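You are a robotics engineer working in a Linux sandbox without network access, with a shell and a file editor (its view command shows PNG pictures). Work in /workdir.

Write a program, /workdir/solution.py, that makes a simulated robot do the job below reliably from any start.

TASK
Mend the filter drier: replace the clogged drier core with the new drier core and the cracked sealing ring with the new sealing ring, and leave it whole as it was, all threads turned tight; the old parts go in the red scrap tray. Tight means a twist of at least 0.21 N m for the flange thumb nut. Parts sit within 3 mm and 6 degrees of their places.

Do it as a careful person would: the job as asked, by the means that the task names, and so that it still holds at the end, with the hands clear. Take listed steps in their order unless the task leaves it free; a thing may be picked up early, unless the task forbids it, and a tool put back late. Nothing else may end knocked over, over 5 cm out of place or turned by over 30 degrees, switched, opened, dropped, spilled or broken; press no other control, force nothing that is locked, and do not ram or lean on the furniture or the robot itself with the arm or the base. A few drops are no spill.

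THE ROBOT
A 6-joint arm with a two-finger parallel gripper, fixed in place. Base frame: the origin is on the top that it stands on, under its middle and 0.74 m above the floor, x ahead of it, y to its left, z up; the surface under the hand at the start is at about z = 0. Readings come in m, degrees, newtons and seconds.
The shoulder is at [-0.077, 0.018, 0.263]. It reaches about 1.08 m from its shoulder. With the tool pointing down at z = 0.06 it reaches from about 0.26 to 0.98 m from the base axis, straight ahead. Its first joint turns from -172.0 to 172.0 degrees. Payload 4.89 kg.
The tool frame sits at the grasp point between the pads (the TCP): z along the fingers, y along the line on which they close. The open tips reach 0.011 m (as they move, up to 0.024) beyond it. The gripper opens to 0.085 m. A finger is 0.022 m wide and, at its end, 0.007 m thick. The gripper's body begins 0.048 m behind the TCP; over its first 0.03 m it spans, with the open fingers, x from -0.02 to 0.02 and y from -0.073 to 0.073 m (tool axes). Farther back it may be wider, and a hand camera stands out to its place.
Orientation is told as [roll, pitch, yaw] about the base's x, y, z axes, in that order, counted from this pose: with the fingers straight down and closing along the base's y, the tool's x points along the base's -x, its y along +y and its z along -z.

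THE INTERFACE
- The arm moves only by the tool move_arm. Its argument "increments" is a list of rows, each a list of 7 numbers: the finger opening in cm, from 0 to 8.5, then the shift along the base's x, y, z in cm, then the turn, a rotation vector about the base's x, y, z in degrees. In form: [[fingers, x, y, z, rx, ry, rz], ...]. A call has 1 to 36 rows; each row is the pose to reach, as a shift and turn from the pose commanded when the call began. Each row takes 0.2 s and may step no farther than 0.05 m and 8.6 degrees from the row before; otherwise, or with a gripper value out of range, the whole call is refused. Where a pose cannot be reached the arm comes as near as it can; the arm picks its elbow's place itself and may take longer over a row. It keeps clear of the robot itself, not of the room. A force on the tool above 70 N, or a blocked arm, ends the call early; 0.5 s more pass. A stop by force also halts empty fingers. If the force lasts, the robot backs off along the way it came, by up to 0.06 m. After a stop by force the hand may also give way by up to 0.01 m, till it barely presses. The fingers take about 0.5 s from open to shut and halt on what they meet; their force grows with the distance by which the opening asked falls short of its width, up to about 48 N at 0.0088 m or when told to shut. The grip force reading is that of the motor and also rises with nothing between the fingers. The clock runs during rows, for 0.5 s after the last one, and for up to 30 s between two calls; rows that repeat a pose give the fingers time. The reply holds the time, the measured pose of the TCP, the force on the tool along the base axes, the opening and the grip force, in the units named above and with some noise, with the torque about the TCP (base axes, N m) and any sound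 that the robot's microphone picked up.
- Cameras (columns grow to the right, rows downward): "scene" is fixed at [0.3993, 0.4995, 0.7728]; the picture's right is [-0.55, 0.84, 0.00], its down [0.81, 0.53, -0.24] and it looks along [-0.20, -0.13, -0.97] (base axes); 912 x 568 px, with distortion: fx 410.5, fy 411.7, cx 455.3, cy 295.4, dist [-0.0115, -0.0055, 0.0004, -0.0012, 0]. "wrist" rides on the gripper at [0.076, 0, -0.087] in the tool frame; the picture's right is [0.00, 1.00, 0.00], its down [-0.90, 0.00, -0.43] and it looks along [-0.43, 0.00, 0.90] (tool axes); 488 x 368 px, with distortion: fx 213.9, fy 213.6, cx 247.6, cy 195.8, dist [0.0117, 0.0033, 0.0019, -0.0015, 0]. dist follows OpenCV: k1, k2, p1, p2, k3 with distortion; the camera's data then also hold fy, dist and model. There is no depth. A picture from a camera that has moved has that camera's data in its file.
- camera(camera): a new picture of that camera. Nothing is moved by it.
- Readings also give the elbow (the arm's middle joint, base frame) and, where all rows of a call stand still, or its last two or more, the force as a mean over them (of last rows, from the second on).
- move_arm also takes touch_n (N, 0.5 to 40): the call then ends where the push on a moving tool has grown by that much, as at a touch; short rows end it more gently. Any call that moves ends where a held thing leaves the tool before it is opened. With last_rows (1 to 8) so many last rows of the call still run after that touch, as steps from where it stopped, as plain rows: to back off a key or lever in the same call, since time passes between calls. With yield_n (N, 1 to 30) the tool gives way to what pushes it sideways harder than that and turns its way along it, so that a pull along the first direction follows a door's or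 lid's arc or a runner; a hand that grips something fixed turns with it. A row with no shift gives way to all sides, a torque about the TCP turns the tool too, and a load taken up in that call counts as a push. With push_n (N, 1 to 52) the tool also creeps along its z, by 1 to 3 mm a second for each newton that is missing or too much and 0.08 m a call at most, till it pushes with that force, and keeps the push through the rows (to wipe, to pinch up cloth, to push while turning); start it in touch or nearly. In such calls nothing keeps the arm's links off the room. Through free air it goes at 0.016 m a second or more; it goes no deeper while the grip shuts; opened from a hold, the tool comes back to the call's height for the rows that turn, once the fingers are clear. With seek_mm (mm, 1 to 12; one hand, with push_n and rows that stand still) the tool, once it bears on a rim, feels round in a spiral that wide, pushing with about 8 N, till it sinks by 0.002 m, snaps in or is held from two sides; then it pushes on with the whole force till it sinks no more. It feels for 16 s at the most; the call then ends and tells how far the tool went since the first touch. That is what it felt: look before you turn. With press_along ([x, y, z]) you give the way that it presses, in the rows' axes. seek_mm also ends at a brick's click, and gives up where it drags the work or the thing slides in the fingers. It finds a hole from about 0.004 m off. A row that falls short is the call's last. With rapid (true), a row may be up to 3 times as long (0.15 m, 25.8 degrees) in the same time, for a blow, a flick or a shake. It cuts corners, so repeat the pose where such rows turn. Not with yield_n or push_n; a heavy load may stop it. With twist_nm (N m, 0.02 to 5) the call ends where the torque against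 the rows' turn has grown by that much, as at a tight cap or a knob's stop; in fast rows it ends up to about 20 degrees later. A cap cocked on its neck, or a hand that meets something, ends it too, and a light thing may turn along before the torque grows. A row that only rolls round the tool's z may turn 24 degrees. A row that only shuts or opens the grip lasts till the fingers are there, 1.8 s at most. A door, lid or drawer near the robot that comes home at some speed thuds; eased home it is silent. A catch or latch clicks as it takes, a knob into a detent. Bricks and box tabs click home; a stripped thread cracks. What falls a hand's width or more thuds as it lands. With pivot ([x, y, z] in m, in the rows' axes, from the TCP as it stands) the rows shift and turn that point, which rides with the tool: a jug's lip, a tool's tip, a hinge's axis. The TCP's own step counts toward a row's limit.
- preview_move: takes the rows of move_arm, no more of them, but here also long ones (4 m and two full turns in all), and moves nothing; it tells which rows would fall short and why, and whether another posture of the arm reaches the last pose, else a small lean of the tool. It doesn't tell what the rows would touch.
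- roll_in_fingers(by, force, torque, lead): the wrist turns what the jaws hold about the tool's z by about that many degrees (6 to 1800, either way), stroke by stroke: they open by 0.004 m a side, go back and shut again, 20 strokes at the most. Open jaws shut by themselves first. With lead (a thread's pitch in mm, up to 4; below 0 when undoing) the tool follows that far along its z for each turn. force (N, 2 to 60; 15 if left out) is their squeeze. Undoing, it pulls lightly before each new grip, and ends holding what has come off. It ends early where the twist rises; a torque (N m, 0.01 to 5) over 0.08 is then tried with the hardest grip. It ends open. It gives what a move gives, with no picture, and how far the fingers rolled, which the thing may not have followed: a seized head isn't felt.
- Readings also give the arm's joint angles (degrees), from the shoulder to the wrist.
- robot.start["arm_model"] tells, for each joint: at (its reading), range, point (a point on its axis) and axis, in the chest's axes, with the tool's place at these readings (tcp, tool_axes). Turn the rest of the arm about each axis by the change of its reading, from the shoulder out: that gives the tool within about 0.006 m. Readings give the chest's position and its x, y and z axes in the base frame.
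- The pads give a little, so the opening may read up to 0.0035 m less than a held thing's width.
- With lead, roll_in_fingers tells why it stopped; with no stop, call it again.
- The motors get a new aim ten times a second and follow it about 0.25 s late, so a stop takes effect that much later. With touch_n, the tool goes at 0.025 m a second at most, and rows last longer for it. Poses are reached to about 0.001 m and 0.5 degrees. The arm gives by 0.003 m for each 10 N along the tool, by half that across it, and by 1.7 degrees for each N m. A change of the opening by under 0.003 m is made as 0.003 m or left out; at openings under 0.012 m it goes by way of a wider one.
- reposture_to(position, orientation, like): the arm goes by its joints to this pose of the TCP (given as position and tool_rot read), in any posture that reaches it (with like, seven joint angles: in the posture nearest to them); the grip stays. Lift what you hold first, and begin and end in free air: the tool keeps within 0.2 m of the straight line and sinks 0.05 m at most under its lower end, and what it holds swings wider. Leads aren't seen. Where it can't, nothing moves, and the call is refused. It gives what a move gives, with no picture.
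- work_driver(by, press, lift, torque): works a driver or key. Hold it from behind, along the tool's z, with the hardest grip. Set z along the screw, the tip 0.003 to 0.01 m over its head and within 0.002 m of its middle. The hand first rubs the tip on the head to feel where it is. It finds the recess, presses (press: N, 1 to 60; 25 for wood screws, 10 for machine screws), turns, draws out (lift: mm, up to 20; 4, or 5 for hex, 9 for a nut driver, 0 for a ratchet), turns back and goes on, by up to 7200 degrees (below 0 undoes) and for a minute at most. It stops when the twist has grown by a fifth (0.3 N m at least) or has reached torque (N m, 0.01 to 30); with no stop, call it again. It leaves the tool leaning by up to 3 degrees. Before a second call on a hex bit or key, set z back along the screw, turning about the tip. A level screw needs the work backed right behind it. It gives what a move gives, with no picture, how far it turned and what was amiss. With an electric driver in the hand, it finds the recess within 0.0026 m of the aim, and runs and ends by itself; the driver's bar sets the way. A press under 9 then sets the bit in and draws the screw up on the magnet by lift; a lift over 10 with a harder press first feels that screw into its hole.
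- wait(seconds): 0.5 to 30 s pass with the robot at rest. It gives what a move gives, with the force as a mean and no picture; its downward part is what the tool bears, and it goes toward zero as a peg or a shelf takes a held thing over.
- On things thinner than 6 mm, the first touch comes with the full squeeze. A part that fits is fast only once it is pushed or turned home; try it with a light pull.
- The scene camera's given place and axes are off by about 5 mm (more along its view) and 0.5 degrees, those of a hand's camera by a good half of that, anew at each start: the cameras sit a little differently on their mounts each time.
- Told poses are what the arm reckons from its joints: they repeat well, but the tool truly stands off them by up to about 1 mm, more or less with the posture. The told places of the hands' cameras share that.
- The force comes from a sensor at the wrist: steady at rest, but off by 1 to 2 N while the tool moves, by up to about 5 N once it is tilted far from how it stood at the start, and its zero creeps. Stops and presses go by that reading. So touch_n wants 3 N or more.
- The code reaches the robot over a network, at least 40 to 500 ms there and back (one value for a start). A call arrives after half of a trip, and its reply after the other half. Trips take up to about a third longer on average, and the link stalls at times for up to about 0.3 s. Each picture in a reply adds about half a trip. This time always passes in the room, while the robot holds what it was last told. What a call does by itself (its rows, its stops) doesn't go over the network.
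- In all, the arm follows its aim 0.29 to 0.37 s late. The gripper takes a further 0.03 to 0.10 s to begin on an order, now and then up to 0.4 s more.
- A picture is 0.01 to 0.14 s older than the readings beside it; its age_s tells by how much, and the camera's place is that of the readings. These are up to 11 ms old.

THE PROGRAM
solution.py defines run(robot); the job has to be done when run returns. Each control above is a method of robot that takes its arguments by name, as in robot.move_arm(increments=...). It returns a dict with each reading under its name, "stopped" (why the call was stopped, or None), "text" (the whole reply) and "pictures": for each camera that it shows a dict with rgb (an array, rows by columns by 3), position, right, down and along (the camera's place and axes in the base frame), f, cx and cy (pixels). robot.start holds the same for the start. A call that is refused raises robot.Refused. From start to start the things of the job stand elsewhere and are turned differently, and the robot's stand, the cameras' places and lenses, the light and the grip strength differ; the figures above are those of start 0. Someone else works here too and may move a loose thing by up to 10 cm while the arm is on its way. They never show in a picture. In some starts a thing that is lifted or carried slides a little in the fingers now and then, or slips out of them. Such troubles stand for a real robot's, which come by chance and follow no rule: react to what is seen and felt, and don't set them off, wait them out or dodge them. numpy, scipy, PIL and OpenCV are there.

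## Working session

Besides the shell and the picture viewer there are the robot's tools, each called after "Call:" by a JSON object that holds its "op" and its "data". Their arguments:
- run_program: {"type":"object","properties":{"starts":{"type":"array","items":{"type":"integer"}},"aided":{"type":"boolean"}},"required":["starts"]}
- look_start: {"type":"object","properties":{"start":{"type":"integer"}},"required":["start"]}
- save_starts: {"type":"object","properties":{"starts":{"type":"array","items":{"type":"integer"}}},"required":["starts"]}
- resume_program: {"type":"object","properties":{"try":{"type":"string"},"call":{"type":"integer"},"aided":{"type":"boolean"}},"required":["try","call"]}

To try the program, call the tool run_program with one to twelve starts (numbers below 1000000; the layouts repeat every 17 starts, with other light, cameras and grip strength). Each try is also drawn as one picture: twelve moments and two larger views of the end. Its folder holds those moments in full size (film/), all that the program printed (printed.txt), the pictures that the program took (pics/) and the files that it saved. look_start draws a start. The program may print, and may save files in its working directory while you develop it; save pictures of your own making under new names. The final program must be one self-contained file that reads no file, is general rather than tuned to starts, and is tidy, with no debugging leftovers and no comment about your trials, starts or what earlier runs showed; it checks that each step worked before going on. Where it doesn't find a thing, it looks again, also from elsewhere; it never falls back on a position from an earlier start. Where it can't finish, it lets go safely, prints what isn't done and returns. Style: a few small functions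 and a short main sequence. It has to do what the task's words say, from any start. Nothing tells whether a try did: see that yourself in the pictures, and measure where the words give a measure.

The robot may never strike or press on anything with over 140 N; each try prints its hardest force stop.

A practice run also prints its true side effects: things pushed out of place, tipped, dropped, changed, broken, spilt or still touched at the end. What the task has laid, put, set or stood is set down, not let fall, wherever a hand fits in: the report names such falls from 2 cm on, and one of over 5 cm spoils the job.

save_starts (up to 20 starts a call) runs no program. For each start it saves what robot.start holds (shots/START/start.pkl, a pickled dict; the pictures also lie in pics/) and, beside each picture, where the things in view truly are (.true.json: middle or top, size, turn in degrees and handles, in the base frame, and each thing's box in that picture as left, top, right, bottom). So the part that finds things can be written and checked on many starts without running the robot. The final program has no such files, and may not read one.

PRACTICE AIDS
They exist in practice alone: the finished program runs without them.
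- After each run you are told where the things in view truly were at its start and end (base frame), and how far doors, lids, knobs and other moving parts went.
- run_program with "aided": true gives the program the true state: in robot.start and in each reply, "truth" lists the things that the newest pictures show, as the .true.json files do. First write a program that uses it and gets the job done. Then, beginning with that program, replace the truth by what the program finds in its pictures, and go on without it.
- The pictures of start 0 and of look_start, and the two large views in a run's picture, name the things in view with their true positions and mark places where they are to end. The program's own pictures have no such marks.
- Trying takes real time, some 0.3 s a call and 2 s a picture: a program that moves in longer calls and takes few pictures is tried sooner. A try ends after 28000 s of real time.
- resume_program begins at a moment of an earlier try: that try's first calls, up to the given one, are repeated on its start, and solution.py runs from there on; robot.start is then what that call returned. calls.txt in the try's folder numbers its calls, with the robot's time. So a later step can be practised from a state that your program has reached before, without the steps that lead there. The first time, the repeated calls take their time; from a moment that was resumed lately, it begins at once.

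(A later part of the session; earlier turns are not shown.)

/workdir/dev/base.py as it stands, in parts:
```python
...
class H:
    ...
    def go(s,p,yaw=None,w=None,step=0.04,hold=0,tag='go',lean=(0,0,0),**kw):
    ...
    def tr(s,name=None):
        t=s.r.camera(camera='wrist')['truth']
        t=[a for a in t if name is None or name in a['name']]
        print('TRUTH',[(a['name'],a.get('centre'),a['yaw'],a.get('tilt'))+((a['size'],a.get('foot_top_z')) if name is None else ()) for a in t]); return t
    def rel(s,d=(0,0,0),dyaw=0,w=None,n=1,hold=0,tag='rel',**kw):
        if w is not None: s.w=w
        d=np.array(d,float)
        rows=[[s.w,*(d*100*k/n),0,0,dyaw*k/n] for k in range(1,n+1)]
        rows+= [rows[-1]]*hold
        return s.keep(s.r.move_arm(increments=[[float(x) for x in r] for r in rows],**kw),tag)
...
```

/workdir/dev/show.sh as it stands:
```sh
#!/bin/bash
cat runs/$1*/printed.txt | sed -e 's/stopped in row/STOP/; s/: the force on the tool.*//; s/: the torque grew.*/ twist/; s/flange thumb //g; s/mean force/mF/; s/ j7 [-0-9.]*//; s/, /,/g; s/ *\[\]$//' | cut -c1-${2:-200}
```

Call:
{"op": "resume_program", "data": {"try": "009_start0", "call": 384, "aided": true}}

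```text
start 0: the program ran to its end; ended at 1289 s after 129 calls; force stops 0; side effects: none; picture: runs/010_start0/film.png
truly, at the start (base frame, m): new drier core middle [0.262, 0.361, 0.038], turned 111.0 degrees; new sealing ring middle [0.019, 0.611, 0.004], turned 176.0 degrees; drier shell middle [0.17, 0.59, 0.103], turned 90.0 degrees; flange thumb nut middle [0.17, 0.534, 0.058], turned 90.0 degrees; flange thumb nut middle [0.17, 0.646, 0.058], turned 90.0 degrees; scrap top [0.17, 0.85, 0.004], turned 90.0 degrees; drier leaflet middle [-0.194, 0.59, 0.243], turned 90.0 degrees
truly, at the end (base frame, m): drier shell middle [0.171, 0.59, 0.103], turned 90.0 degrees; flange thumb nut middle [0.17, 0.534, 0.058], turned -68.0 degrees; flange thumb nut middle [0.29, 0.647, 0.008], turned 90.0 degrees; clogged drier core middle [0.171, 0.88, 0.042], turned 90.0 degrees; cracked sealing ring middle [0.171, 0.811, 0.008], turned 93.0 degrees; scrap top [0.17, 0.85, 0.004], turned 90.0 degrees; red scrap tray middle [0.17, 0.85, 0.015], turned 90.0 degrees; drier leaflet middle [-0.194, 0.59, 0.243], turned 90.0 degrees
 [0.18, -0.29, -0.76]']
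back t 1263.2 [0.1701, 0.5341, 0.0807] [0.3, -0.1, 122.8] F [0.1, 0.0, -0.9] T [-0.02, 0.03, 0.01] w 0.0359 0.0 j7 -58.8    []
rows t 1265.8 [0.17, 0.5338, 0.0805] [0.2, 0.2, 55.3] F [1.2, -1.2, -0.4] T [0.21, 0.28, -0.04] w 0.03 47.8 j7 8.8    []
rel t 1267.3 [0.1693, 0.5347, 0.0806] [0.2, 0.2, 55.3] F [0.2, -0.6, -0.7] T [0.07, 0.04, -0.01] w 0.0359 0.1 j7 8.8    ['mean force: [0.35, -0.51, -0.46]']
back t 1270.2 [0.1699, 0.5335, 0.0811] [-0.4, -0.1, 123.0] F [0.3, -0.9, -0.9] T [0.11, 0.03, -0.01] w 0.0359 0.0 j7 -58.9    []
rows t 1271.9 [0.1697, 0.5334, 0.081] [-0.1, -0.1, 119.5] F [-0.7, -0.1, -0.4] T [0.04, 0.07, -0.23] w 0.0275 47.6 j7 -55.4    ['stopped in row 3: the torque grew by the amount asked; the commanded pose is now the measured one']
TRUTH [('flange thumb nut', [0.17, 0.534, 0.058], -60.0, 0), ('flange thumb nut', [0.29, 0.647, 0.008], 90.0, 0)]
rel t 1274.0 [0.1697, 0.5334, 0.0809] [-0.2, -0.1, 119.8] F [0.1, -0.2, -0.7] T [0.03, 0.02, -0.01] w 0.0359 0.1 j7 -55.7    ['mean force: [0.12, -0.14, -0.62]']
back t 1275.4 [0.1705, 0.5339, 0.081] [-0.2, -0.1, 109.9] F [0.3, 0.0, -0.9] T [-0.03, 0.03, 0.0] w 0.0359 0.1 j7 -45.8    []
rel t 1277.1 [0.1696, 0.5337, 0.081] [0.0, -0.1, 110.2] F [-0.4, -0.4, -0.5] T [-0.06, 0.0, 0.12] w 0.0292 48.2 j7 -46.0    ['mean force: [-1.67, -0.93, -0.47]']
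inch t 1278.8 [0.1695, 0.5337, 0.081] [0.0, 0.0, 108.7] F [0.2, -0.4, -0.6] T [0.08, -0.26, 0.21] w 0.0292 47.9 j7 -44.6    ['mean force: [0.23, -0.46, -0.52]']
inch t 1280.4 [0.1695, 0.5337, 0.0809] [-0.1, 0.0, 106.6] F [-0.5, -0.7, -0.5] T [0.02, -0.1, 0.39] w 0.0292 47.6 j7 -42.4    ['mean force: [0.03, -0.36, -0.68]']
TRUTH [('flange thumb nut', [0.17, 0.534, 0.058], -64.0, 0), ('flange thumb nut', [0.29, 0.647, 0.008], 90.0, 0)]
inch t 1282.8 [0.1695, 0.5337, 0.0808] [-0.1, 0.0, 104.6] F [0.9, -0.2, -0.8] T [0.02, -0.01, 0.17] w 0.0292 47.7 j7 -40.4    ['mean force: [0.52, -0.39, -0.89]']
inch t 1285.3 [0.1695, 0.5337, 0.0808] [-0.1, 0.0, 102.6] F [0.4, -0.3, -0.7] T [0.05, -0.06, 0.49] w 0.0292 48.1 j7 -38.4    ['mean force: [0.7, -0.27, -0.9]']
TRUTH [('flange thumb nut', [0.17, 0.534, 0.058], -68.0, 0), ('flange thumb nut', [0.29, 0.647, 0.008], 90.0, 0)]
rel t 1288.3 [0.1705, 0.5341, 0.0817] [-0.1, 0.0, 102.0] F [0.1, -0.4, -1.0] T [0.02, 0.0, -0.02] w 0.0359 0.1 j7 -37.8    ['mean force: [0.19, -0.3, -1.15]']
TRUTH [('flange thumb nut', [0.17, 0.534, 0.058], -68.0, 0), ('flange thumb nut', [0.29, 0.647, 0.008], 90.0, 0)]
```

```bash
cd /workdir; dev/show.sh 010 | grep -v '^go.*[0-9]$' | grep -v '^back' | grep -v '^rel' | sed 's/ T \[[^,]*,[^,]*,/ Tz[/; s/\[0.1[0-9]*,0.5[0-9]*,0\.\(....\)\]/\1/; s/\[.mF.*//; s/,(.nut.,.0.29.*//; s/ t [0-9.]*//'
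```

```text
seat 0855 [0.0,-0.1,122.8] F [0.5,-0.3,-0.1] Tz[0.0] w 0.0281 47.9    ['STOP 8
TRUTH [('nut',[0.17,0.534,0.066],-59.0,0)
rows 0853 [-0.1,0.1,55.3] F [-2.3,-2.3,0.2] Tz[0.04] w 0.0281 48.0
TRUTH [('nut',[0.17,0.534,0.066],-126.0,0)
rows 0879 [-0.2,-0.2,55.6] F [1.4,-0.7,-0.9] Tz[0.0] w 0.03 47.3
TRUTH [('nut',[0.17,0.534,0.065],166.0,0)
rows 0874 [0.2,0.1,55.2] F [0.5,-0.3,-0.6] Tz[-0.02] w 0.0275 47.7
TRUTH [('nut',[0.17,0.534,0.065],100.0,0)
rows 0872 [0.1,0.0,55.6] F [0.9,-0.8,-0.6] Tz[0.0] w 0.03 47.5
TRUTH [('nut',[0.17,0.534,0.065],32.0,0)
rows 0871 [-0.1,0.3,55.3] F [0.0,-0.4,-0.7] Tz[-0.01] w 0.0275 47.3
rows 0871 [-0.1,0.1,55.7] F [-2.7,-2.3,0.3] Tz[0.01] w 0.03 47.8
rows 0868 [0.0,-0.1,55.6] F [0.4,-0.4,-0.7] Tz[0.0] w 0.0275 48.1
TRUTH [('nut',[0.17,0.534,0.064],-170.0,0)
rows [0.1698,0.5336,0.086] [0.2,0.0,55.6] F [-2.3,-2.5,-0.2] Tz[0.03] w 0.03 47.8
rows 0858 [0.1,0.1,55.3] F [0.3,-0.3,-0.7] Tz[0.03] w 0.0275 47.7
rows [0.1698,0.5338,0.086] [0.1,0.0,55.5] F [-2.5,-2.4,0.1] Tz[0.02] w 0.03 47.3
rows 0855 [-0.1,-0.1,55.6] F [3.1,1.6,-0.5] Tz[0.02] w 0.0275 47.2
rows [0.1698,0.5338,0.085] [-0.1,-0.2,55.7] F [0.8,-0.6,-0.9] Tz[0.0] w 0.03 47.6
rows 0847 [-0.2,0.1,56.0] F [0.3,-0.4,-0.6] Tz[0.0] w 0.0275 48.4
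TRUTH [('nut',[0.17,0.534,0.063],146.0,0)
rows 0849 [0.1,0.2,55.2] F [-2.2,-2.1,-0.1] Tz[0.02] w 0.03 48.5
rows 0847 [0.2,0.0,55.5] F [0.9,-0.4,-0.4] Tz[0.01] w 0.0275 47.8
rows 0846 [0.1,-0.3,55.3] F [0.7,-0.3,-0.7] Tz[-0.02] w 0.03 47.7
rows [0.1698,0.5338,0.084] [-0.1,-0.1,55.7] F [1.1,-0.9,-0.8] Tz[-0.01] w 0.0275 47.9
rows [0.17,0.5338,0.084] [-0.1,0.2,55.4] F [0.1,-0.8,-0.3] Tz[0.03] w 0.03 47.9
rows 0833 [0.0,0.3,55.7] F [-3.0,-3.2,0.0] Tz[0.02] w 0.0275 47.8
TRUTH [('nut',[0.17,0.534,0.061],101.0,0)
rows 0835 [0.1,0.1,55.0] F [2.9,-3.0,-0.9] Tz[0.03] w 0.03 47.9
rows 0834 [0.1,0.1,55.6] F [1.2,-0.4,-1.0] Tz[-0.01] w 0.0275 47.5
rows 0829 [0.1,-0.1,55.5] F [0.7,-0.4,-0.4] Tz[-0.04] w 0.03 48.0
rows 0824 [0.0,-0.3,55.3] F [0.8,-0.3,-0.7] Tz[0.01] w 0.0275 48.1
rows 0827 [-0.2,0.0,55.5] F [0.3,-0.6,-0.7] Tz[-0.02] w 0.03 47.3
rows 0822 [0.1,0.0,55.6] F [-2.3,-2.5,-0.1] Tz[0.03] w 0.0275 47.7
TRUTH [('nut',[0.17,0.534,0.06],56.0,0)
rows 0817 [0.0,-0.1,55.1] F [0.2,-0.3,-0.6] Tz[-0.02] w 0.03 48.2
rows [0.1701,0.5339,0.082] [-0.1,0.2,55.7] F [1.9,-3.8,-0.4] Tz[0.02] w 0.0275 47.7
rows 0819 [0.2,0.2,55.4] F [2.5,-3.7,-0.6] Tz[0.02] w 0.03 47.6
rows [0.1704,0.5346,0.081] [-0.2,-0.1,55.5] F [4.5,1.5,-0.6] Tz[0.03] w 0.0275 47.7
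rows [0.1704,0.5345,0.082] [-0.2,-0.2,55.8] F [3.0,1.3,-1.0] Tz[0.02] w 0.03 47.6
rows 0815 [0.1,0.0,55.7] F [0.4,-0.2,-0.6] Tz[0.02] w 0.0275 48.0
TRUTH [('nut',[0.17,0.534,0.058],10.0,0)
rows 0805 [0.2,0.2,55.3] F [1.2,-1.2,-0.4] Tz[-0.04] w 0.03 47.8
rows [0.1697,0.5334,0.081] [-0.1,-0.1,119.5] F [-0.7,-0.1,-0.4] Tz[-0.23] w 0.0275 47.6    ['STOP 3 twist
TRUTH [('nut',[0.17,0.534,0.058],-60.0,0)
inch [0.1695,0.5337,0.081] [0.0,0.0,108.7] F [0.2,-0.4,-0.6] Tz[0.21] w 0.0292 47.9    
inch 0809 [-0.1,0.0,106.6] F [-0.5,-0.7,-0.5] Tz[0.39] w 0.0292 47.6    
TRUTH [('nut',[0.17,0.534,0.058],-64.0,0)
inch 0808 [-0.1,0.0,104.6] F [0.9,-0.2,-0.8] Tz[0.17] w 0.0292 47.7    
inch 0808 [-0.1,0.0,102.6] F [0.4,-0.3,-0.7] Tz[0.49] w 0.0292 48.1    
TRUTH [('nut',[0.17,0.534,0.058],-68.0,0)
TRUTH [('nut',[0.17,0.534,0.058],-68.0,0)
```

```bash
cd /workdir; cat > dev/e10.py <<'EOF'
def tq(h,robot,n=5):
    v=[robot.wait(seconds=0.5)['ft_torque'][2] for _ in range(n)]
    print('TQ',round(h.yaw,1),v); return np.median(v)
def run(robot):
    h=H(robot)
    c=np.array([.17,.59,0]); yaw=90; u=np.array([0,1.,0]); v=np.array([1.,0,0])
    n=c-0.056*u
    h.go(n+0.081*Z,yaw=yaw,w=3.6); h.go(n+0.081*Z,yaw=yaw); h.rel(w=0,hold=1); tq(h,robot)
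    for k in range(10):
        h.rel(dyaw=1,hold=1); tq(h,robot,3); h.tr('nut')
    h.rel(w=3.6);  h.go(n+0.081*Z,yaw=yaw+10); h.rel(w=0,hold=1)
    for k in range(30):
        h.rel(dyaw=-1.0,hold=1); t=tq(h,robot,3)
        if k%3==2: h.tr('nut')
    h.rel(w=3.6); h.tr('nut')
EOF
cat dev/base.py dev/e10.py > solution.py
```

```text
(no output)
```

Call:
{"op": "resume_program", "data": {"try": "003_start0", "call": 4, "aided": true}}

```text
start 0: the program ran to its end; ended at 272 s after 193 calls; force stops 0; side effects: none; picture: runs/011_start0/film.png
truly, at the start (base frame, m): new drier core middle [0.262, 0.361, 0.038], turned 111.0 degrees; new sealing ring middle [0.019, 0.611, 0.004], turned 176.0 degrees; drier shell middle [0.17, 0.59, 0.103], turned 90.0 degrees; flange thumb nut middle [0.17, 0.534, 0.058], turned 90.0 degrees; flange thumb nut middle [0.17, 0.646, 0.058], turned 90.0 degrees; scrap top [0.17, 0.85, 0.004], turned 90.0 degrees; drier leaflet middle [-0.194, 0.59, 0.243], turned 90.0 degrees
truly, at the end (base frame, m): new drier core middle [0.262, 0.361, 0.038], turned 111.0 degrees; new sealing ring middle [0.019, 0.611, 0.004], turned 176.0 degrees; drier shell middle [0.17, 0.59, 0.103], turned 90.0 degrees; flange thumb nut middle [0.17, 0.534, 0.058], turned 72.0 degrees; flange thumb nut middle [0.17, 0.646, 0.058], turned 90.0 degrees; scrap top [0.17, 0.85, 0.004], turned 90.0 degrees; red scrap tray middle [0.17, 0.85, 0.015], turned 90.0 degrees; drier leaflet middle [-0.194, 0.59, 0.243], turned 90.0 degrees
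.0, 0.1, 81.6] F [-3.4, -2.5, 0.3] T [-0.02, 0.02, 0.36] w 0.0275 47.5 j7 -17.4    []
TQ 81.6 [0.27, 0.19, 0.07]
rel t 205.2 [0.1697, 0.5335, 0.0809] [0.0, -0.1, 81.0] F [-2.9, -2.0, 0.4] T [-0.05, 0.2, 0.38] w 0.0281 47.8 j7 -16.8    []
TQ 81.0 [0.21, 0.12, 0.2]
rel t 211.0 [0.1697, 0.5335, 0.0809] [0.1, 0.1, 79.8] F [-3.2, -1.6, 0.2] T [0.05, 0.04, 0.35] w 0.0281 47.9 j7 -15.7    []
TQ 79.8 [0.24, 0.16, 0.25]
TRUTH [('flange thumb nut', [0.17, 0.534, 0.058], 80.0, 0), ('flange thumb nut', [0.17, 0.646, 0.058], 90.0, 0)]
rel t 217.4 [0.1697, 0.5335, 0.0809] [0.0, 0.0, 78.7] F [-3.1, -2.3, 0.9] T [-0.08, 0.21, 0.36] w 0.0281 47.7 j7 -14.6    []
TQ 78.7 [0.29, 0.21, 0.19]
rel t 223.2 [0.1697, 0.5335, 0.0809] [0.0, 0.0, 78.0] F [-3.4, -2.3, 0.4] T [0.06, 0.03, 0.38] w 0.0281 48.0 j7 -13.9    []
TQ 78.0 [0.19, 0.18, 0.18]
rel t 229.0 [0.1697, 0.5335, 0.0809] [0.0, -0.1, 77.0] F [-3.8, -1.7, 0.3] T [-0.09, -0.13, 0.47] w 0.0281 48.0 j7 -12.9    []
TQ 77.0 [0.32, 0.32, 0.18]
TRUTH [('flange thumb nut', [0.17, 0.534, 0.058], 78.0, 0), ('flange thumb nut', [0.17, 0.646, 0.058], 90.0, 0)]
rel t 235.4 [0.1697, 0.5335, 0.0809] [0.0, -0.1, 75.9] F [-3.2, -2.5, 0.7] T [0.04, 0.18, 0.43] w 0.0281 47.2 j7 -11.8    []
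TQ 75.9 [0.33, 0.2, 0.19]
rel t 241.2 [0.1697, 0.5336, 0.0809] [0.1, 0.1, 75.0] F [-3.5, -2.4, 0.8] T [-0.04, 0.11, 0.46] w 0.0281 48.0 j7 -10.9    []
TQ 75.0 [0.39, 0.32, 0.3]
rel t 247.0 [0.1697, 0.5336, 0.0809] [0.0, -0.1, 74.0] F [-2.8, -1.3, 0.1] T [-0.06, 0.13, 0.55] w 0.0281 47.3 j7 -9.9    []
TQ 74.0 [0.36, 0.34, 0.27]
TRUTH [('flange thumb nut', [0.17, 0.534, 0.058], 75.0, 0), ('flange thumb nut', [0.17, 0.646, 0.058], 90.0, 0)]
rel t 253.4 [0.1697, 0.5336, 0.0809] [0.0, 0.0, 73.1] F [-3.2, -2.4, 0.5] T [-0.01, 0.08, 0.57] w 0.0281 47.9 j7 -8.9    []
TQ 73.1 [0.31, 0.31, 0.29]
rel t 259.2 [0.1697, 0.5337, 0.0809] [0.0, 0.0, 72.1] F [0.0, -0.6, -0.1] T [0.12, 0.06, 0.55] w 0.0281 48.1 j7 -7.9    []
TQ 72.1 [0.52, 0.23, 0.22]
rel t 265.0 [0.1697, 0.5337, 0.0809] [0.1, 0.1, 71.1] F [-2.0, -1.8, -0.2] T [0.05, 0.06, 0.6] w 0.0281 47.4 j7 -7.0    []
TQ 71.1 [0.43, 0.31, 0.33]
TRUTH [('flange thumb nut', [0.17, 0.534, 0.058], 72.0, 0), ('flange thumb nut', [0.17, 0.646, 0.058], 90.0, 0)]
rel t 271.4 [0.17, 0.5338, 0.0811] [-0.2, -0.2, 70.0] F [0.4, -0.2, -0.1] T [0.03, 0.05, -0.01] w 0.0359 0.1 j7 -5.8    ['mean force: [-0.07, -0.47, -0.46]']
TRUTH [('flange thumb nut', [0.17, 0.534, 0.058], 72.0, 0), ('flange thumb nut', [0.17, 0.646, 0.058], 90.0, 0)]
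```

```bash
cd /workdir; dev/show.sh 011 | grep -E 'TQ|TRUTH|sound|crack|STOP' | sed 's/TRUTH ..\(.nut.,[^)]*\).*/ \1/; s/.nut.,.0.17,0.534,//' | tr '\n' ' ' | sed 's/TQ/\n/g'
```

```text
 90.1 [0.09,-0.12,0.07,-0.12,0.08] 
 90.4 [-0.15,0.11,-0.05]  0.058],91.0,0 
 91.8 [-0.02,0.07,0.01]  0.058],92.0,0 
 92.9 [0.06,0.02,0.0]  0.058],93.0,0 
 94.0 [0.06,0.01,0.01]  0.058],94.0,0 
 95.0 [0.04,-0.02,-0.05]  0.058],95.0,0 
 95.8 [-0.02,-0.03,-0.03]  0.058],96.0,0 
 96.8 [-0.03,-0.02,-0.03]  0.058],97.0,0 
 97.7 [-0.02,-0.02,-0.03]  0.058],98.0,0 
 98.7 [-0.02,-0.01,-0.01]  0.058],99.0,0 
 99.8 [-0.03,-0.03,-0.02]  0.058],100.0,0 
 99.4 [0.01,0.0,0.0] 
 98.4 [0.0,0.01,0.01] 
 97.2 [0.02,0.02,0.02]  0.058],97.0,0 
 96.2 [0.01,0.0,0.0] 
 95.3 [0.0,0.01,0.01] 
 94.4 [0.01,0.02,0.01]  0.058],94.0,0 
 93.2 [0.03,0.04,0.02] 
 92.2 [-0.08,-0.08,0.04] 
 91.3 [-0.02,-0.05,-0.06]  0.058],91.0,0 
 90.3 [0.06,0.03,-0.07] 
 89.3 [0.01,-0.07,-0.05] 
 88.4 [-0.06,0.02,0.11]  0.058],88.0,0 
 87.6 [0.19,0.16,0.02] 
 86.6 [0.19,0.15,0.11] 
 85.5 [0.08,0.18,0.03]  0.058],86.0,0 
 84.7 [0.16,0.17,0.16] 
 83.4 [0.23,0.01,0.15] 
 82.8 [0.24,0.16,0.07]  0.058],83.0,0 
 81.6 [0.27,0.19,0.07] 
 81.0 [0.21,0.12,0.2] 
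 79.8 [0.24,0.16,0.25]  0.058],80.0,0 
 78.7 [0.29,0.21,0.19] 
 78.0 [0.19,0.18,0.18] 
 77.0 [0.32,0.32,0.18]  0.058],78.0,0 
 75.9 [0.33,0.2,0.19] 
 75.0 [0.39,0.32,0.3] 
 74.0 [0.36,0.34,0.27]  0.058],75.0,0 
 73.1 [0.31,0.31,0.29] 
 72.1 [0.52,0.23,0.22] 
 71.1 [0.43,0.31,0.33]  0.058],72.0,0  0.058],72.0,0 
```

```bash
cd /workdir && ls -la . dev runs && cat dev/base.py && cat dev/show.sh && cat dev/mont.py && nproc && free -g && python3 -c "import cv2, scipy, numpy; print(cv2.__version__, scipy.__version__, numpy.__version__)"
```

```text
.:
total 4256
drwxr-xr-x  7 agent agent    4096 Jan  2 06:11 .
drwxr-xr-x 22 root  root     4096 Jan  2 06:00 ..
drwxr-xr-x  2 agent agent    4096 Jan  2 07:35 dev
-rw-r--r--  1 agent agent 2519517 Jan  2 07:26 m1.png
-rw-r--r--  1 agent agent 1800512 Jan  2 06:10 m2.png
drwxr-xr-x  2 agent agent    4096 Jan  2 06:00 pics
drwxr-xr-x 12 agent agent    4096 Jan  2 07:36 runs
drwxr-xr-x 19 agent agent    4096 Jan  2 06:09 shots
-rw-r--r--  1 agent agent    3696 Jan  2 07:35 solution.py
drwxr-xr-x  3 agent agent    4096 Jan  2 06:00 start0

dev:
total 60
drwxr-xr-x 2 agent agent 4096 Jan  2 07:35 .
drwxr-xr-x 7 agent agent 4096 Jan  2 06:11 ..
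-rw-r--r-- 1 agent agent 3057 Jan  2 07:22 base.py
-rw-r--r-- 1 agent agent  966 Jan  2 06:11 e1.py
-rw-r--r-- 1 agent agent  639 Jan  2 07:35 e10.py
-rw-r--r-- 1 agent agent  976 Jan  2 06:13 e2.py
-rw-r--r-- 1 agent agent 1119 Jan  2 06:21 e3.py
-rw-r--r-- 1 agent agent 1564 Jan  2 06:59 e4.py
-rw-r--r-- 1 agent agent 1279 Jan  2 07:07 e5.py
-rw-r--r-- 1 agent agent 1749 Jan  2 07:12 e6.py
-rw-r--r-- 1 agent agent 1050 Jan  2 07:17 e7.py
-rw-r--r-- 1 agent agent 2567 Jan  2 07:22 e8.py
-rw-r--r-- 1 agent agent 1004 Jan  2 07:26 e9.py
-rw-r--r-- 1 agent agent  844 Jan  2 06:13 mont.py
-rwxr-xr-x 1 agent agent  232 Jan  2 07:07 show.sh

runs:
total 48
drwxr-xr-x 12 agent agent 4096 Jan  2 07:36 .
drwxr-xr-x  7 agent agent 4096 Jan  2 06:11 ..
drwxr-xr-x  4 agent agent 4096 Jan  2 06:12 002_start0
drwxr-xr-x  4 agent agent 4096 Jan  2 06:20 003_start0
drwxr-xr-x  4 agent agent 4096 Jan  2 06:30 004_start0
drwxr-xr-x  4 agent agent 4096 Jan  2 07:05 005_start0
drwxr-xr-x  4 agent agent 4096 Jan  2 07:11 006_start0
drwxr-xr-x  4 agent agent 4096 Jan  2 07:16 007_start0
drwxr-xr-x  4 agent agent 4096 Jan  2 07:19 008_start0
drwxr-xr-x  4 agent agent 4096 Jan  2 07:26 009_start0
drwxr-xr-x  4 agent agent 4096 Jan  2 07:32 010_start0
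drwxr-xr-x  4 agent agent 4096 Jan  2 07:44 011_start0
import numpy as np, cv2, pickle
from scipy.spatial.transform import Rotation as Rot
R0=np.diag([-1.,1,-1])
class H:
    def __init__(s,robot):
        s.r=robot; s.last=robot.start; s.w=min(8.5,robot.start['width']*100); s.n=0
    def keep(s,rep,tag=''):
        if 'position' in rep: s.last=rep
        print(tag,'t',rep.get('clock'),rep.get('position'),rep.get('tool_rot'),'F',rep.get('contact_force'),'T',rep.get('ft_torque'),'w',rep.get('width'),rep.get('gripper_force'),'j7',rep.get('joint angles',[0])[-1],(rep.get('stopped') or '')[:0],end='')
        ex=[l for l in rep['text'].split('\n') if l.split(':')[0] not in ('clock','position','tool_rot','contact_force','ft_torque','width','gripper_force','joint angles','elbow','chest position','chest axes',"joints allow a turn about the tool's z of")]
        print('  ',[e[:110] for e in ex])
        return rep
    @property
    def p(s): return np.array(s.last['position'])
    @property
    def rot(s): return Rot.from_euler('xyz',s.last['tool_rot'],degrees=True)
    @property
    def yaw(s):
        j=s.last['joint angles']; y=s.last['tool_rot'][2]
        return y+360*round((j[0]-j[6]-y)/360)
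    def go(s,p,yaw=None,w=None,step=0.04,hold=0,tag='go',lean=(0,0,0),**kw):
        if w is not None: s.w=w
        d=np.array(p)-s.p
        if yaw is None: yaw=s.yaw
        dy=yaw-s.yaw
        lev=(Rot.from_euler('z',-dy,degrees=True)*Rot.from_rotvec(lean,degrees=True)*Rot.from_euler('z',yaw,degrees=True)*s.rot.inv()).as_rotvec(degrees=True)
        n=int(max(1,np.ceil(np.linalg.norm(d)/step),np.ceil(np.hypot(dy,np.linalg.norm(lev))/8)))
        rows=[[s.w,*(d*100*k/n),*(Rot.from_euler('z',dy*k/n,degrees=True)*Rot.from_rotvec(lev*k/n,degrees=True)).as_rotvec(degrees=True)] for k in range(1,n+1)]
        rows+= [rows[-1]]*hold
        return s.rows(rows,tag,**kw)
    def rows(s,rows,tag='rows',**kw):
        return s.keep(s.r.move_arm(increments=[[float(x) for x in r] for r in rows],**kw),tag)
    def tr(s,name=None):
        t=s.r.camera(camera='wrist')['truth']
        t=[a for a in t if name is None or name in a['name']]
        print('TRUTH',[(a['name'],a.get('centre'),a['yaw'],a.get('tilt'))+((a['size'],a.get('foot_top_z')) if name is None else ()) for a in t]); return t
    def rel(s,d=(0,0,0),dyaw=0,w=None,n=1,hold=0,tag='rel',**kw):
        if w is not None: s.w=w
        d=np.array(d,float)
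        rows=[[s.w,*(d*100*k/n),0,0,dyaw*k/n] for k in range(1,n+1)]
        rows+= [rows[-1]]*hold
        return s.keep(s.r.move_arm(increments=[[float(x) for x in r] for r in rows],**kw),tag)
    def shot(s,name,cam='wrist'):
        rep=s.r.camera(camera=cam)
        pic=rep['pictures'][cam]
        pickle.dump({'pic':dict(pic),'pos':s.last['position'],'rot':s.last['tool_rot'],'w':s.last['width'],'truth':rep.get('truth')},open(f'{name}.pkl','wb'))
        cv2.imwrite(f'{name}.png',pic['rgb'][:,:,::-1])
        return rep
def truth(rep,name):
    t=rep['truth']
    if isinstance(t,dict): t=t['things']
    return [a for a in t if a['name']==name]
Z=np.array([0,0,1.])
#!/bin/bash
cat runs/$1*/printed.txt | sed -e 's/stopped in row/STOP/; s/: the force on the tool.*//; s/: the torque grew.*/ twist/; s/flange thumb //g; s/mean force/mF/; s/ j7 [-0-9.]*//; s/, /,/g; s/ *\[\]$//' | cut -c1-${2:-200}
import sys,cv2,numpy as np
def mont(files,out='m1.png',cols=3,scale=1.0,crop=None):
    ims=[]
    for f in files:
        im=cv2.imread(f) if isinstance(f,str) else f
        if crop: im=im[crop[1]:crop[3],crop[0]:crop[2]]
        im=cv2.resize(im,None,fx=scale,fy=scale,interpolation=cv2.INTER_CUBIC if scale>1 else cv2.INTER_AREA)
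        if isinstance(f,str): cv2.putText(im,f.split('/')[-1][:-4],(5,18),0,0.6,(0,0,255),2)
        ims.append(im)
    h=max(i.shape[0] for i in ims); w=max(i.shape[1] for i in ims)
    ims=[cv2.copyMakeBorder(i,0,h-i.shape[0],0,w-i.shape[1],cv2.BORDER_CONSTANT) for i in ims]
    while len(ims)%cols: ims.append(ims[0]*0)
    cv2.imwrite(out,np.vstack([np.hstack(ims[i:i+cols]) for i in range(0,len(ims),cols)]))
if __name__=='__main__':
    mont(sys.argv[3:],cols=int(sys.argv[1]),scale=float(sys.argv[2]))
2
               total        used        free      shared  buff/cache   available
Mem:               3           0           3           0           0           3
Swap:              0           0           0
4.12.0 1.16.1 2.3.5
```

View /workdir/start0/pics/000_scene.png

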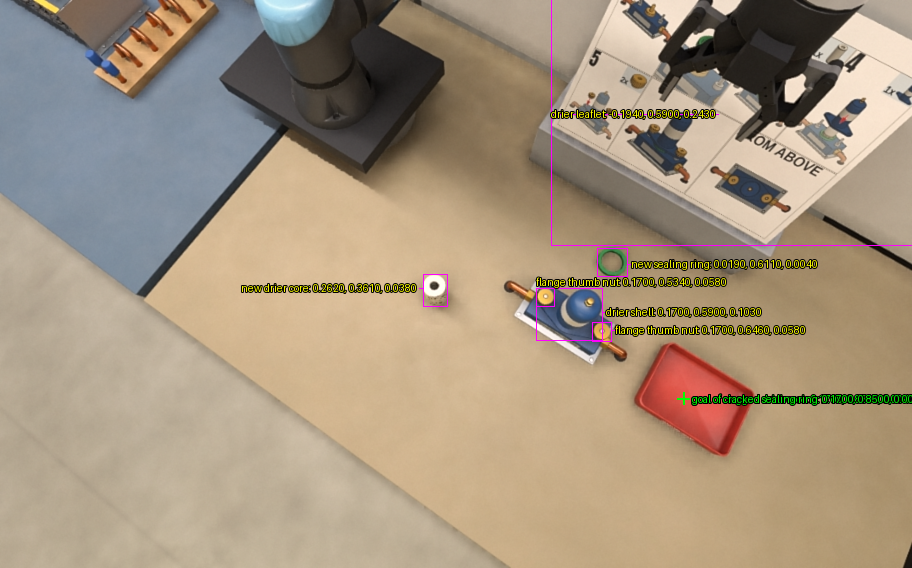

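View /workdir/start0/pics/000_wrist.png

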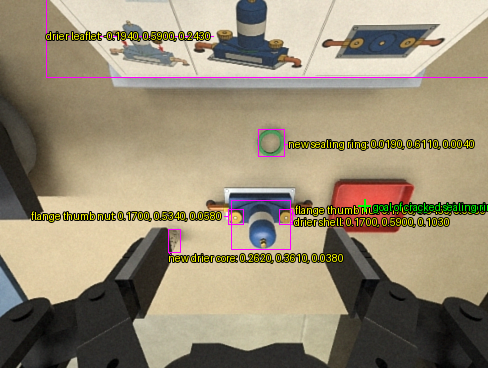

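```bash
cd /workdir && for i in 3 4 5 7 8 9 10; do echo "== e$i"; cat dev/e$i.py; done
```

```text
== e3
def run(robot):
    h=H(robot)
    c=np.array([.17,.59,0]); yaw=90; u=np.array([0,1.,0]); v=np.array([1.,0,0])
    n=c-0.056*u
    h.go(n+0.085*Z,yaw=yaw,w=3.6)
    h.rel(w=0,hold=3)
    h.shot('b0')
    for k in range(6):
        h.rel((0,0,0.002),hold=2); 
    h.tr('nut')
    h.rel((0,0,0.02),touch_n=6)
    h.shot('b1')
    h.go(n+0.12*Z+0.12*v)
    h.shot('b2')
    h.go(n+0.04*Z+0.12*v)
    h.go(n+0.015*Z+0.12*v,touch_n=4,step=0.003)
    h.rel(w=3.6,hold=2)
    h.tr('nut')
    h.go(n+0.2*Z+0.12*v)
    n=c+0.056*u
    h.go(n+0.2*Z,yaw=-90)
    h.go(n+0.1*Z,yaw=-90)
    h.shot('b3')
    h.go(n+0.081*Z,yaw=-90,touch_n=5)
    h.go(n+0.081*Z,yaw=-104)
    S=50; tot=0
    for k in range(16):
        rows=[]
        for i in range(3):
            rows+=[[0,0,0,0,0,0,0]]+[[0,0,0,0,0,0,S*a/3] for a in (1,2,3,3)]+[[3.6,0,0,0,0,0,S]]+[[3.6,0,0,0,0,0,S*a/3] for a in (2,1,0,0)]
        h.rows(rows); tot+=3*S
        h.w=3.6
        if k%2==0: h.tr('nut')
        h.go(n+(0.081+min(0.008,tot/360*0.00125))*Z,yaw=-104)
    h.go(n+0.085*Z,yaw=-90)
    h.rel(w=0,hold=3)
    h.rel((0,0,0.03),touch_n=6)
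    h.tr('nut')
== e4
def run(robot):
    h=H(robot)
    c=np.array([.17,.59,0]); yaw=90; u=np.array([0,1.,0]); v=np.array([1.,0,0])
    n=c+0.056*u
    h.rel(w=3.6,hold=1)
    for k in range(8):
        h.go(n+0.085*Z,yaw=-104,w=3.6)
        h.rows([[0,0,0,0,0,0,0]]+[[0,0,0,0,0,0,50*a/3] for a in (1,2,3,3)]); h.w=0
        r=h.rel((0,0,0.004),touch_n=4,hold=2)
        h.tr('nut')
        if not r['stopped']: break
        h.rel(w=3.6,hold=1)
    h.rel((0,0,0.02),touch_n=6)
    h.go(n+0.12*Z,yaw=-90)
    h.go(n+0.12*Z+0.12*v)
    h.go(n+0.035*Z+0.12*v)
    h.go(n+0.015*Z+0.12*v,touch_n=4,step=0.003)
    h.rel(w=3.6,hold=2)
    h.go(n+0.22*Z+0.12*v)
    h.go(c+0.22*Z,yaw=90,w=7)
    h.shot('c0')
    h.go(c+0.15*Z,yaw=90)
    h.go(c+0.125*Z,touch_n=4)
    h.shot('c1')
    h.rel(w=0,hold=3)
    h.shot('c2')
    h.rel((0,0,0.01),touch_n=20,hold=2)
    h.rel((0,0,0.1),touch_n=20,n=3)
    h.shot('c3'); h.shot('c3s','scene'); h.tr()
    p=c+0.2*v
    h.go(p+0.235*Z)
    h.go(p+0.095*Z)
    h.go(p+0.07*Z,touch_n=4,step=0.003)
    h.rel(w=8,hold=2)
    h.go(p+0.22*Z)
    h.go(c+0.22*Z,w=6); h.shot('c4'); h.tr()
    h.go(c+0.14*Z); h.shot('c5')
    h.go(c+0.10*Z,touch_n=4); h.shot('c6')
    h.rel(w=0,hold=3)
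    h.rel((0,0,0.01),touch_n=30,hold=2)
    h.rel((0,0,0.05),touch_n=30,n=2); h.shot('c7'); h.tr()
    p=c+0.29*u
    h.go(p+0.16*Z)
    h.go(p+0.075*Z); h.shot('c8')
    h.go(p+0.05*Z,touch_n=4,step=0.003)
    h.rel(w=6,hold=2)
    h.go(p+0.16*Z)
    h.go(c+0.16*Z,w=7); h.shot('c9'); h.tr()
    h.go(c+0.10*Z); h.shot('c10')
    h.go(c+0.07*Z+0.06*u); h.shot('c11')
== e5
def run(robot):
    h=H(robot)
    c=np.array([.17,.59,0]); yaw=90; u=np.array([0,1.,0]); v=np.array([1.,0,0])
    h.go(c+0.12*Z+0.06*u)
    p=np.array([0.03,0.72,0])
    h.go(p+0.12*Z)
    for w in (8.5,6.5,5.4,3.6,2.8,0.8):
        h.go(p+0.032*Z,w=w,hold=2)
        h.go(p+0.005*Z,touch_n=3,step=0.002,tag='TIP')
    h.go(p+0.12*Z,w=6.5)
    h.go(c+0.12*Z)
    h.go(c+0.07*Z)
    h.go(c+0.056*Z,touch_n=3,step=0.003); h.shot('d0')
    h.rel(w=5.2,hold=3); h.shot('d1')
    h.rel((0,0,0.005),hold=2)
    h.rel((0,0,0.05),n=2); h.shot('d2'); h.tr('ring')
    p=c+0.22*u
    h.go(p+0.11*Z)
    h.go(p+0.04*Z)
    h.go(p+0.015*Z,touch_n=3,step=0.003)
    h.rel(w=6.5,hold=2); h.shot('d3')
    h.go(p+0.12*Z); h.tr('ring')
    p=np.array([0.019,0.611,0])
    h.go(p+0.12*Z)
    h.go(p+0.04*Z)
    h.go(p+0.0205*Z,touch_n=3,step=0.003); h.shot('d4')
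    h.rel(w=5.3,hold=3); h.shot('d5')
    h.rel(w=5.0,hold=3); h.shot('d6')
    h.rel(w=4.5,hold=3); h.shot('d7')
    h.rel(w=6.5,hold=3); h.tr('ring')
    h.rel(w=5.3,hold=3)
    h.go(p+0.11*Z); h.shot('d8'); h.tr('ring')
    h.go(c+0.11*Z)
    h.go(c+0.075*Z); h.shot('d9'); h.tr('ring')
    h.go(c+0.052*Z,touch_n=3,step=0.002); h.shot('d10'); h.tr('ring')
    h.rel(w=6.5,hold=3); h.tr('ring')
    h.go(c+0.11*Z); h.shot('d11')
== e7
def run(robot):
    h=H(robot)
    c=np.array([.17,.59,0]); yaw=90; u=np.array([0,1.,0]); v=np.array([1.,0,0])
    h.go(c+0.07*Z,w=6.5)
    h.go(c+0.056*Z,touch_n=3,step=0.003)
    h.rel(w=0,hold=3)
    h.rel((0,0,0.016),n=4,hold=2); h.tr('cracked')
    for k in range(8):
        h.rel((0,0,0.005),hold=2); h.tr('cracked')
        if k in(2,4,7): h.shot('d%d'%k)
    p=c+0.22*u
    h.go(p+0.11*Z,step=0.02); h.tr('cracked')
    h.go(p+0.04*Z,step=0.02); h.shot('d8')
    h.go(p+0.015*Z,touch_n=3,step=0.003)
    h.rel(w=6.5,hold=2); h.shot('d9')
    h.go(p+0.12*Z); h.tr('ring')
    p=np.array([0.009,0.607,0])+0.0235*v
    h.go(p+0.12*Z,w=2.4)
    h.go(p+0.04*Z)
    h.go(p+0.0275*Z,touch_n=3,step=0.003); h.shot('d10')
    h.rel(w=0,hold=3); h.shot('d11'); h.tr('new s')
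    h.go(p+0.11*Z); h.shot('d12'); h.tr('new s')
    p=c+0.0235*v
    h.go(p+0.11*Z)
    h.go(p+0.08*Z); h.shot('d13'); h.tr('new s')
    h.go(p+0.056*Z,touch_n=3,step=0.002); h.shot('d14'); h.tr('ring')
    h.rel(w=1.6,hold=3); h.tr('ring')
    h.go(p+0.11*Z); h.shot('d15')
== e8
def run(robot):
    h=H(robot)
    c=np.array([.17,.59,0]); yaw=90; u=np.array([0,1.,0]); v=np.array([1.,0,0])
    h.go(c+0.07*Z,w=6.5)
    h.go(c+0.057*Z,touch_n=3,step=0.003)
    h.rel(w=0,hold=3)
    h.rel((0,0,0.011),n=3)
    h.rel(0.013*v,n=3)
    h.rel((0,0,-0.005),n=3,touch_n=3); h.tr('cracked')
    h.rel(w=6.5,hold=3); h.tr('cracked'); h.shot('d0')
    h.go(c+0.013*v+0.11*Z); h.shot('d1'); t=h.tr('cracked')[0]
    a=t['tilt']; lean=np.cross(Z,v)*a; R=Rot.from_rotvec(lean,degrees=True); nz=R.apply(Z); nv=R.apply(v)
    g=np.array(t['centre'])+0.0235*nv+0.022*nz
    h.go(g+0.04*nz,w=2.0,lean=lean,yaw=90)
    h.go(g,touch_n=3,step=0.003,lean=lean,yaw=90); h.shot('d2')
    h.rel(w=0,hold=3); h.tr('cracked'); h.shot('d3')
    h.rel((0,0,0.045),n=5); h.tr('cracked')
    p=c+0.22*u+0.0235*v
    h.go(p+0.11*Z,yaw=90); h.tr('cracked')
    h.go(p+0.04*Z); h.shot('d4')
    h.go(p+0.015*Z,touch_n=3,step=0.003)
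    h.rel(w=2,hold=2); h.shot('d5')
    h.go(p+0.12*Z); h.tr('ring')
    p=np.array([0.009,0.607,0])+0.0235*v
    h.go(p+0.12*Z,w=2.0)
    h.go(p+0.04*Z)
    h.go(p+0.028*Z,touch_n=3,step=0.003)
    h.rel(w=0,hold=3)
    h.go(p+0.11*Z)
    p=c+0.0225*v
    h.go(p+0.11*Z)
    h.go(p+0.09*Z); h.shot('d6'); h.tr('new s')
    h.go(p+0.081*Z,touch_n=3,step=0.002); h.shot('d7'); h.tr('ring')
    h.rel(w=1.4,hold=3); h.tr('ring')
    h.go(p+0.11*Z); h.shot('d8')
    # is it stiff on the spigot?
    h.go(c+0.11*Z,w=6.5); h.go(c+0.058*Z,touch_n=3,step=0.01); h.rel(w=4.8,hold=2); h.rel(w=6.5,hold=2); h.tr('ring')
    # core
    p=np.array([0.262,0.361,0])
    h.go(c+0.2*Z,w=6)
    h.go(p+0.2*Z)
    h.go(p+0.056*Z)
    h.rel(w=0,hold=3)
    h.go(p+0.15*Z)
    h.go(c+0.15*Z)
    h.go(c+0.135*Z)
    h.go(c+0.09*Z,touch_n=4,step=0.003); h.tr('core')
    h.rel(w=6,hold=2); h.tr('core')
    h.go(c+0.23*Z,w=7); h.shot('d9')
    p=c+0.2*v
    h.go(p+0.23*Z)
    h.go(p+0.081*Z); h.rel(w=0,hold=3)
    h.go(p+0.215*Z); h.go(c+0.215*Z)
    r=h.go(c+0.12*Z,touch_n=4,step=0.003); h.tr('shell'); h.shot('d10')
    if r['position'][2]>0.13: return
    h.rel(w=7,hold=2); h.tr('shell')
    h.go(c+0.22*Z,w=4)
    p=np.array([0.29,0.534,0]); n=c-0.056*u
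    h.go(p+0.22*Z); h.go(p+0.04*Z); h.go(p+0.027*Z); h.rel(w=0,hold=2)
    h.go(p+0.11*Z); h.go(n+0.11*Z,yaw=yaw+22);  h.go(n+0.097*Z,yaw=yaw+22); h.shot('d11')
    h.go(n+0.08*Z,touch_n=4,step=0.002); h.tr('nut')
    for k in range(3):
        h.rows([[0,0,0,0,0,0,0]]+[[0,0,0,0,0,0,-45*a/3] for a in (1,2,3,3)],twist_nm=0.15); h.w=0; h.tr('nut')
        h.rel(w=3.6,hold=1); h.go(n+0.087*Z,yaw=yaw+22)
== e9
def run(robot):
    h=H(robot)
    c=np.array([.17,.59,0]); yaw=90; u=np.array([0,1.,0]); v=np.array([1.,0,0])
    h.go(c+0.22*Z,w=7)
    p=np.array([0.29,0.534,0]); n=c-0.056*u
    h.go(p+0.22*Z,w=4); h.go(p+0.04*Z); h.go(p+0.027*Z); h.rel(w=0,hold=2)
    h.go(p+0.11*Z); h.go(n+0.11*Z,yaw=yaw+33);  h.go(n+0.097*Z,yaw=yaw+33); h.shot('d11')
    h.go(n+0.08*Z,touch_n=4,step=0.002,tag='seat'); h.tr('nut')
    tot=0
    for k in range(45):
        r=h.rows([[0,0,0,0,0,0,0]]+[[0,0,0,0,0,0,-67.5*a/5] for a in (1,2,3,4,5,5)],twist_nm=0.12); h.w=0
        if k<4 or k%6==0 or r['stopped']: h.tr('nut')
        if r['stopped'] and k>20: break
        tot+=67.5
        z=0.088-min(0.007,tot/360*0.00125)
        h.rel(w=3.6); h.go(n+z*Z,yaw=yaw+33,tag='back')
    h.rel(w=3.6); h.go(n+0.081*Z,yaw=yaw+20,tag='back'); h.rel(w=0,hold=1)
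    for k in range(14):
        r=h.rel(dyaw=-2,hold=2,tag='inch')
        if k%2: h.tr('nut')
        if abs(r['ft_torque'][2])>0.45: break
    h.rel(w=3.6); h.tr('nut')
== e10
def tq(h,robot,n=5):
    v=[robot.wait(seconds=0.5)['ft_torque'][2] for _ in range(n)]
    print('TQ',round(h.yaw,1),v); return np.median(v)
def run(robot):
    h=H(robot)
    c=np.array([.17,.59,0]); yaw=90; u=np.array([0,1.,0]); v=np.array([1.,0,0])
    n=c-0.056*u
    h.go(n+0.081*Z,yaw=yaw,w=3.6); h.go(n+0.081*Z,yaw=yaw); h.rel(w=0,hold=1); tq(h,robot)
    for k in range(10):
        h.rel(dyaw=1,hold=1); tq(h,robot,3); h.tr('nut')
    h.rel(w=3.6);  h.go(n+0.081*Z,yaw=yaw+10); h.rel(w=0,hold=1)
    for k in range(30):
        h.rel(dyaw=-1.0,hold=1); t=tq(h,robot,3)
        if k%3==2: h.tr('nut')
    h.rel(w=3.6); h.tr('nut')
```

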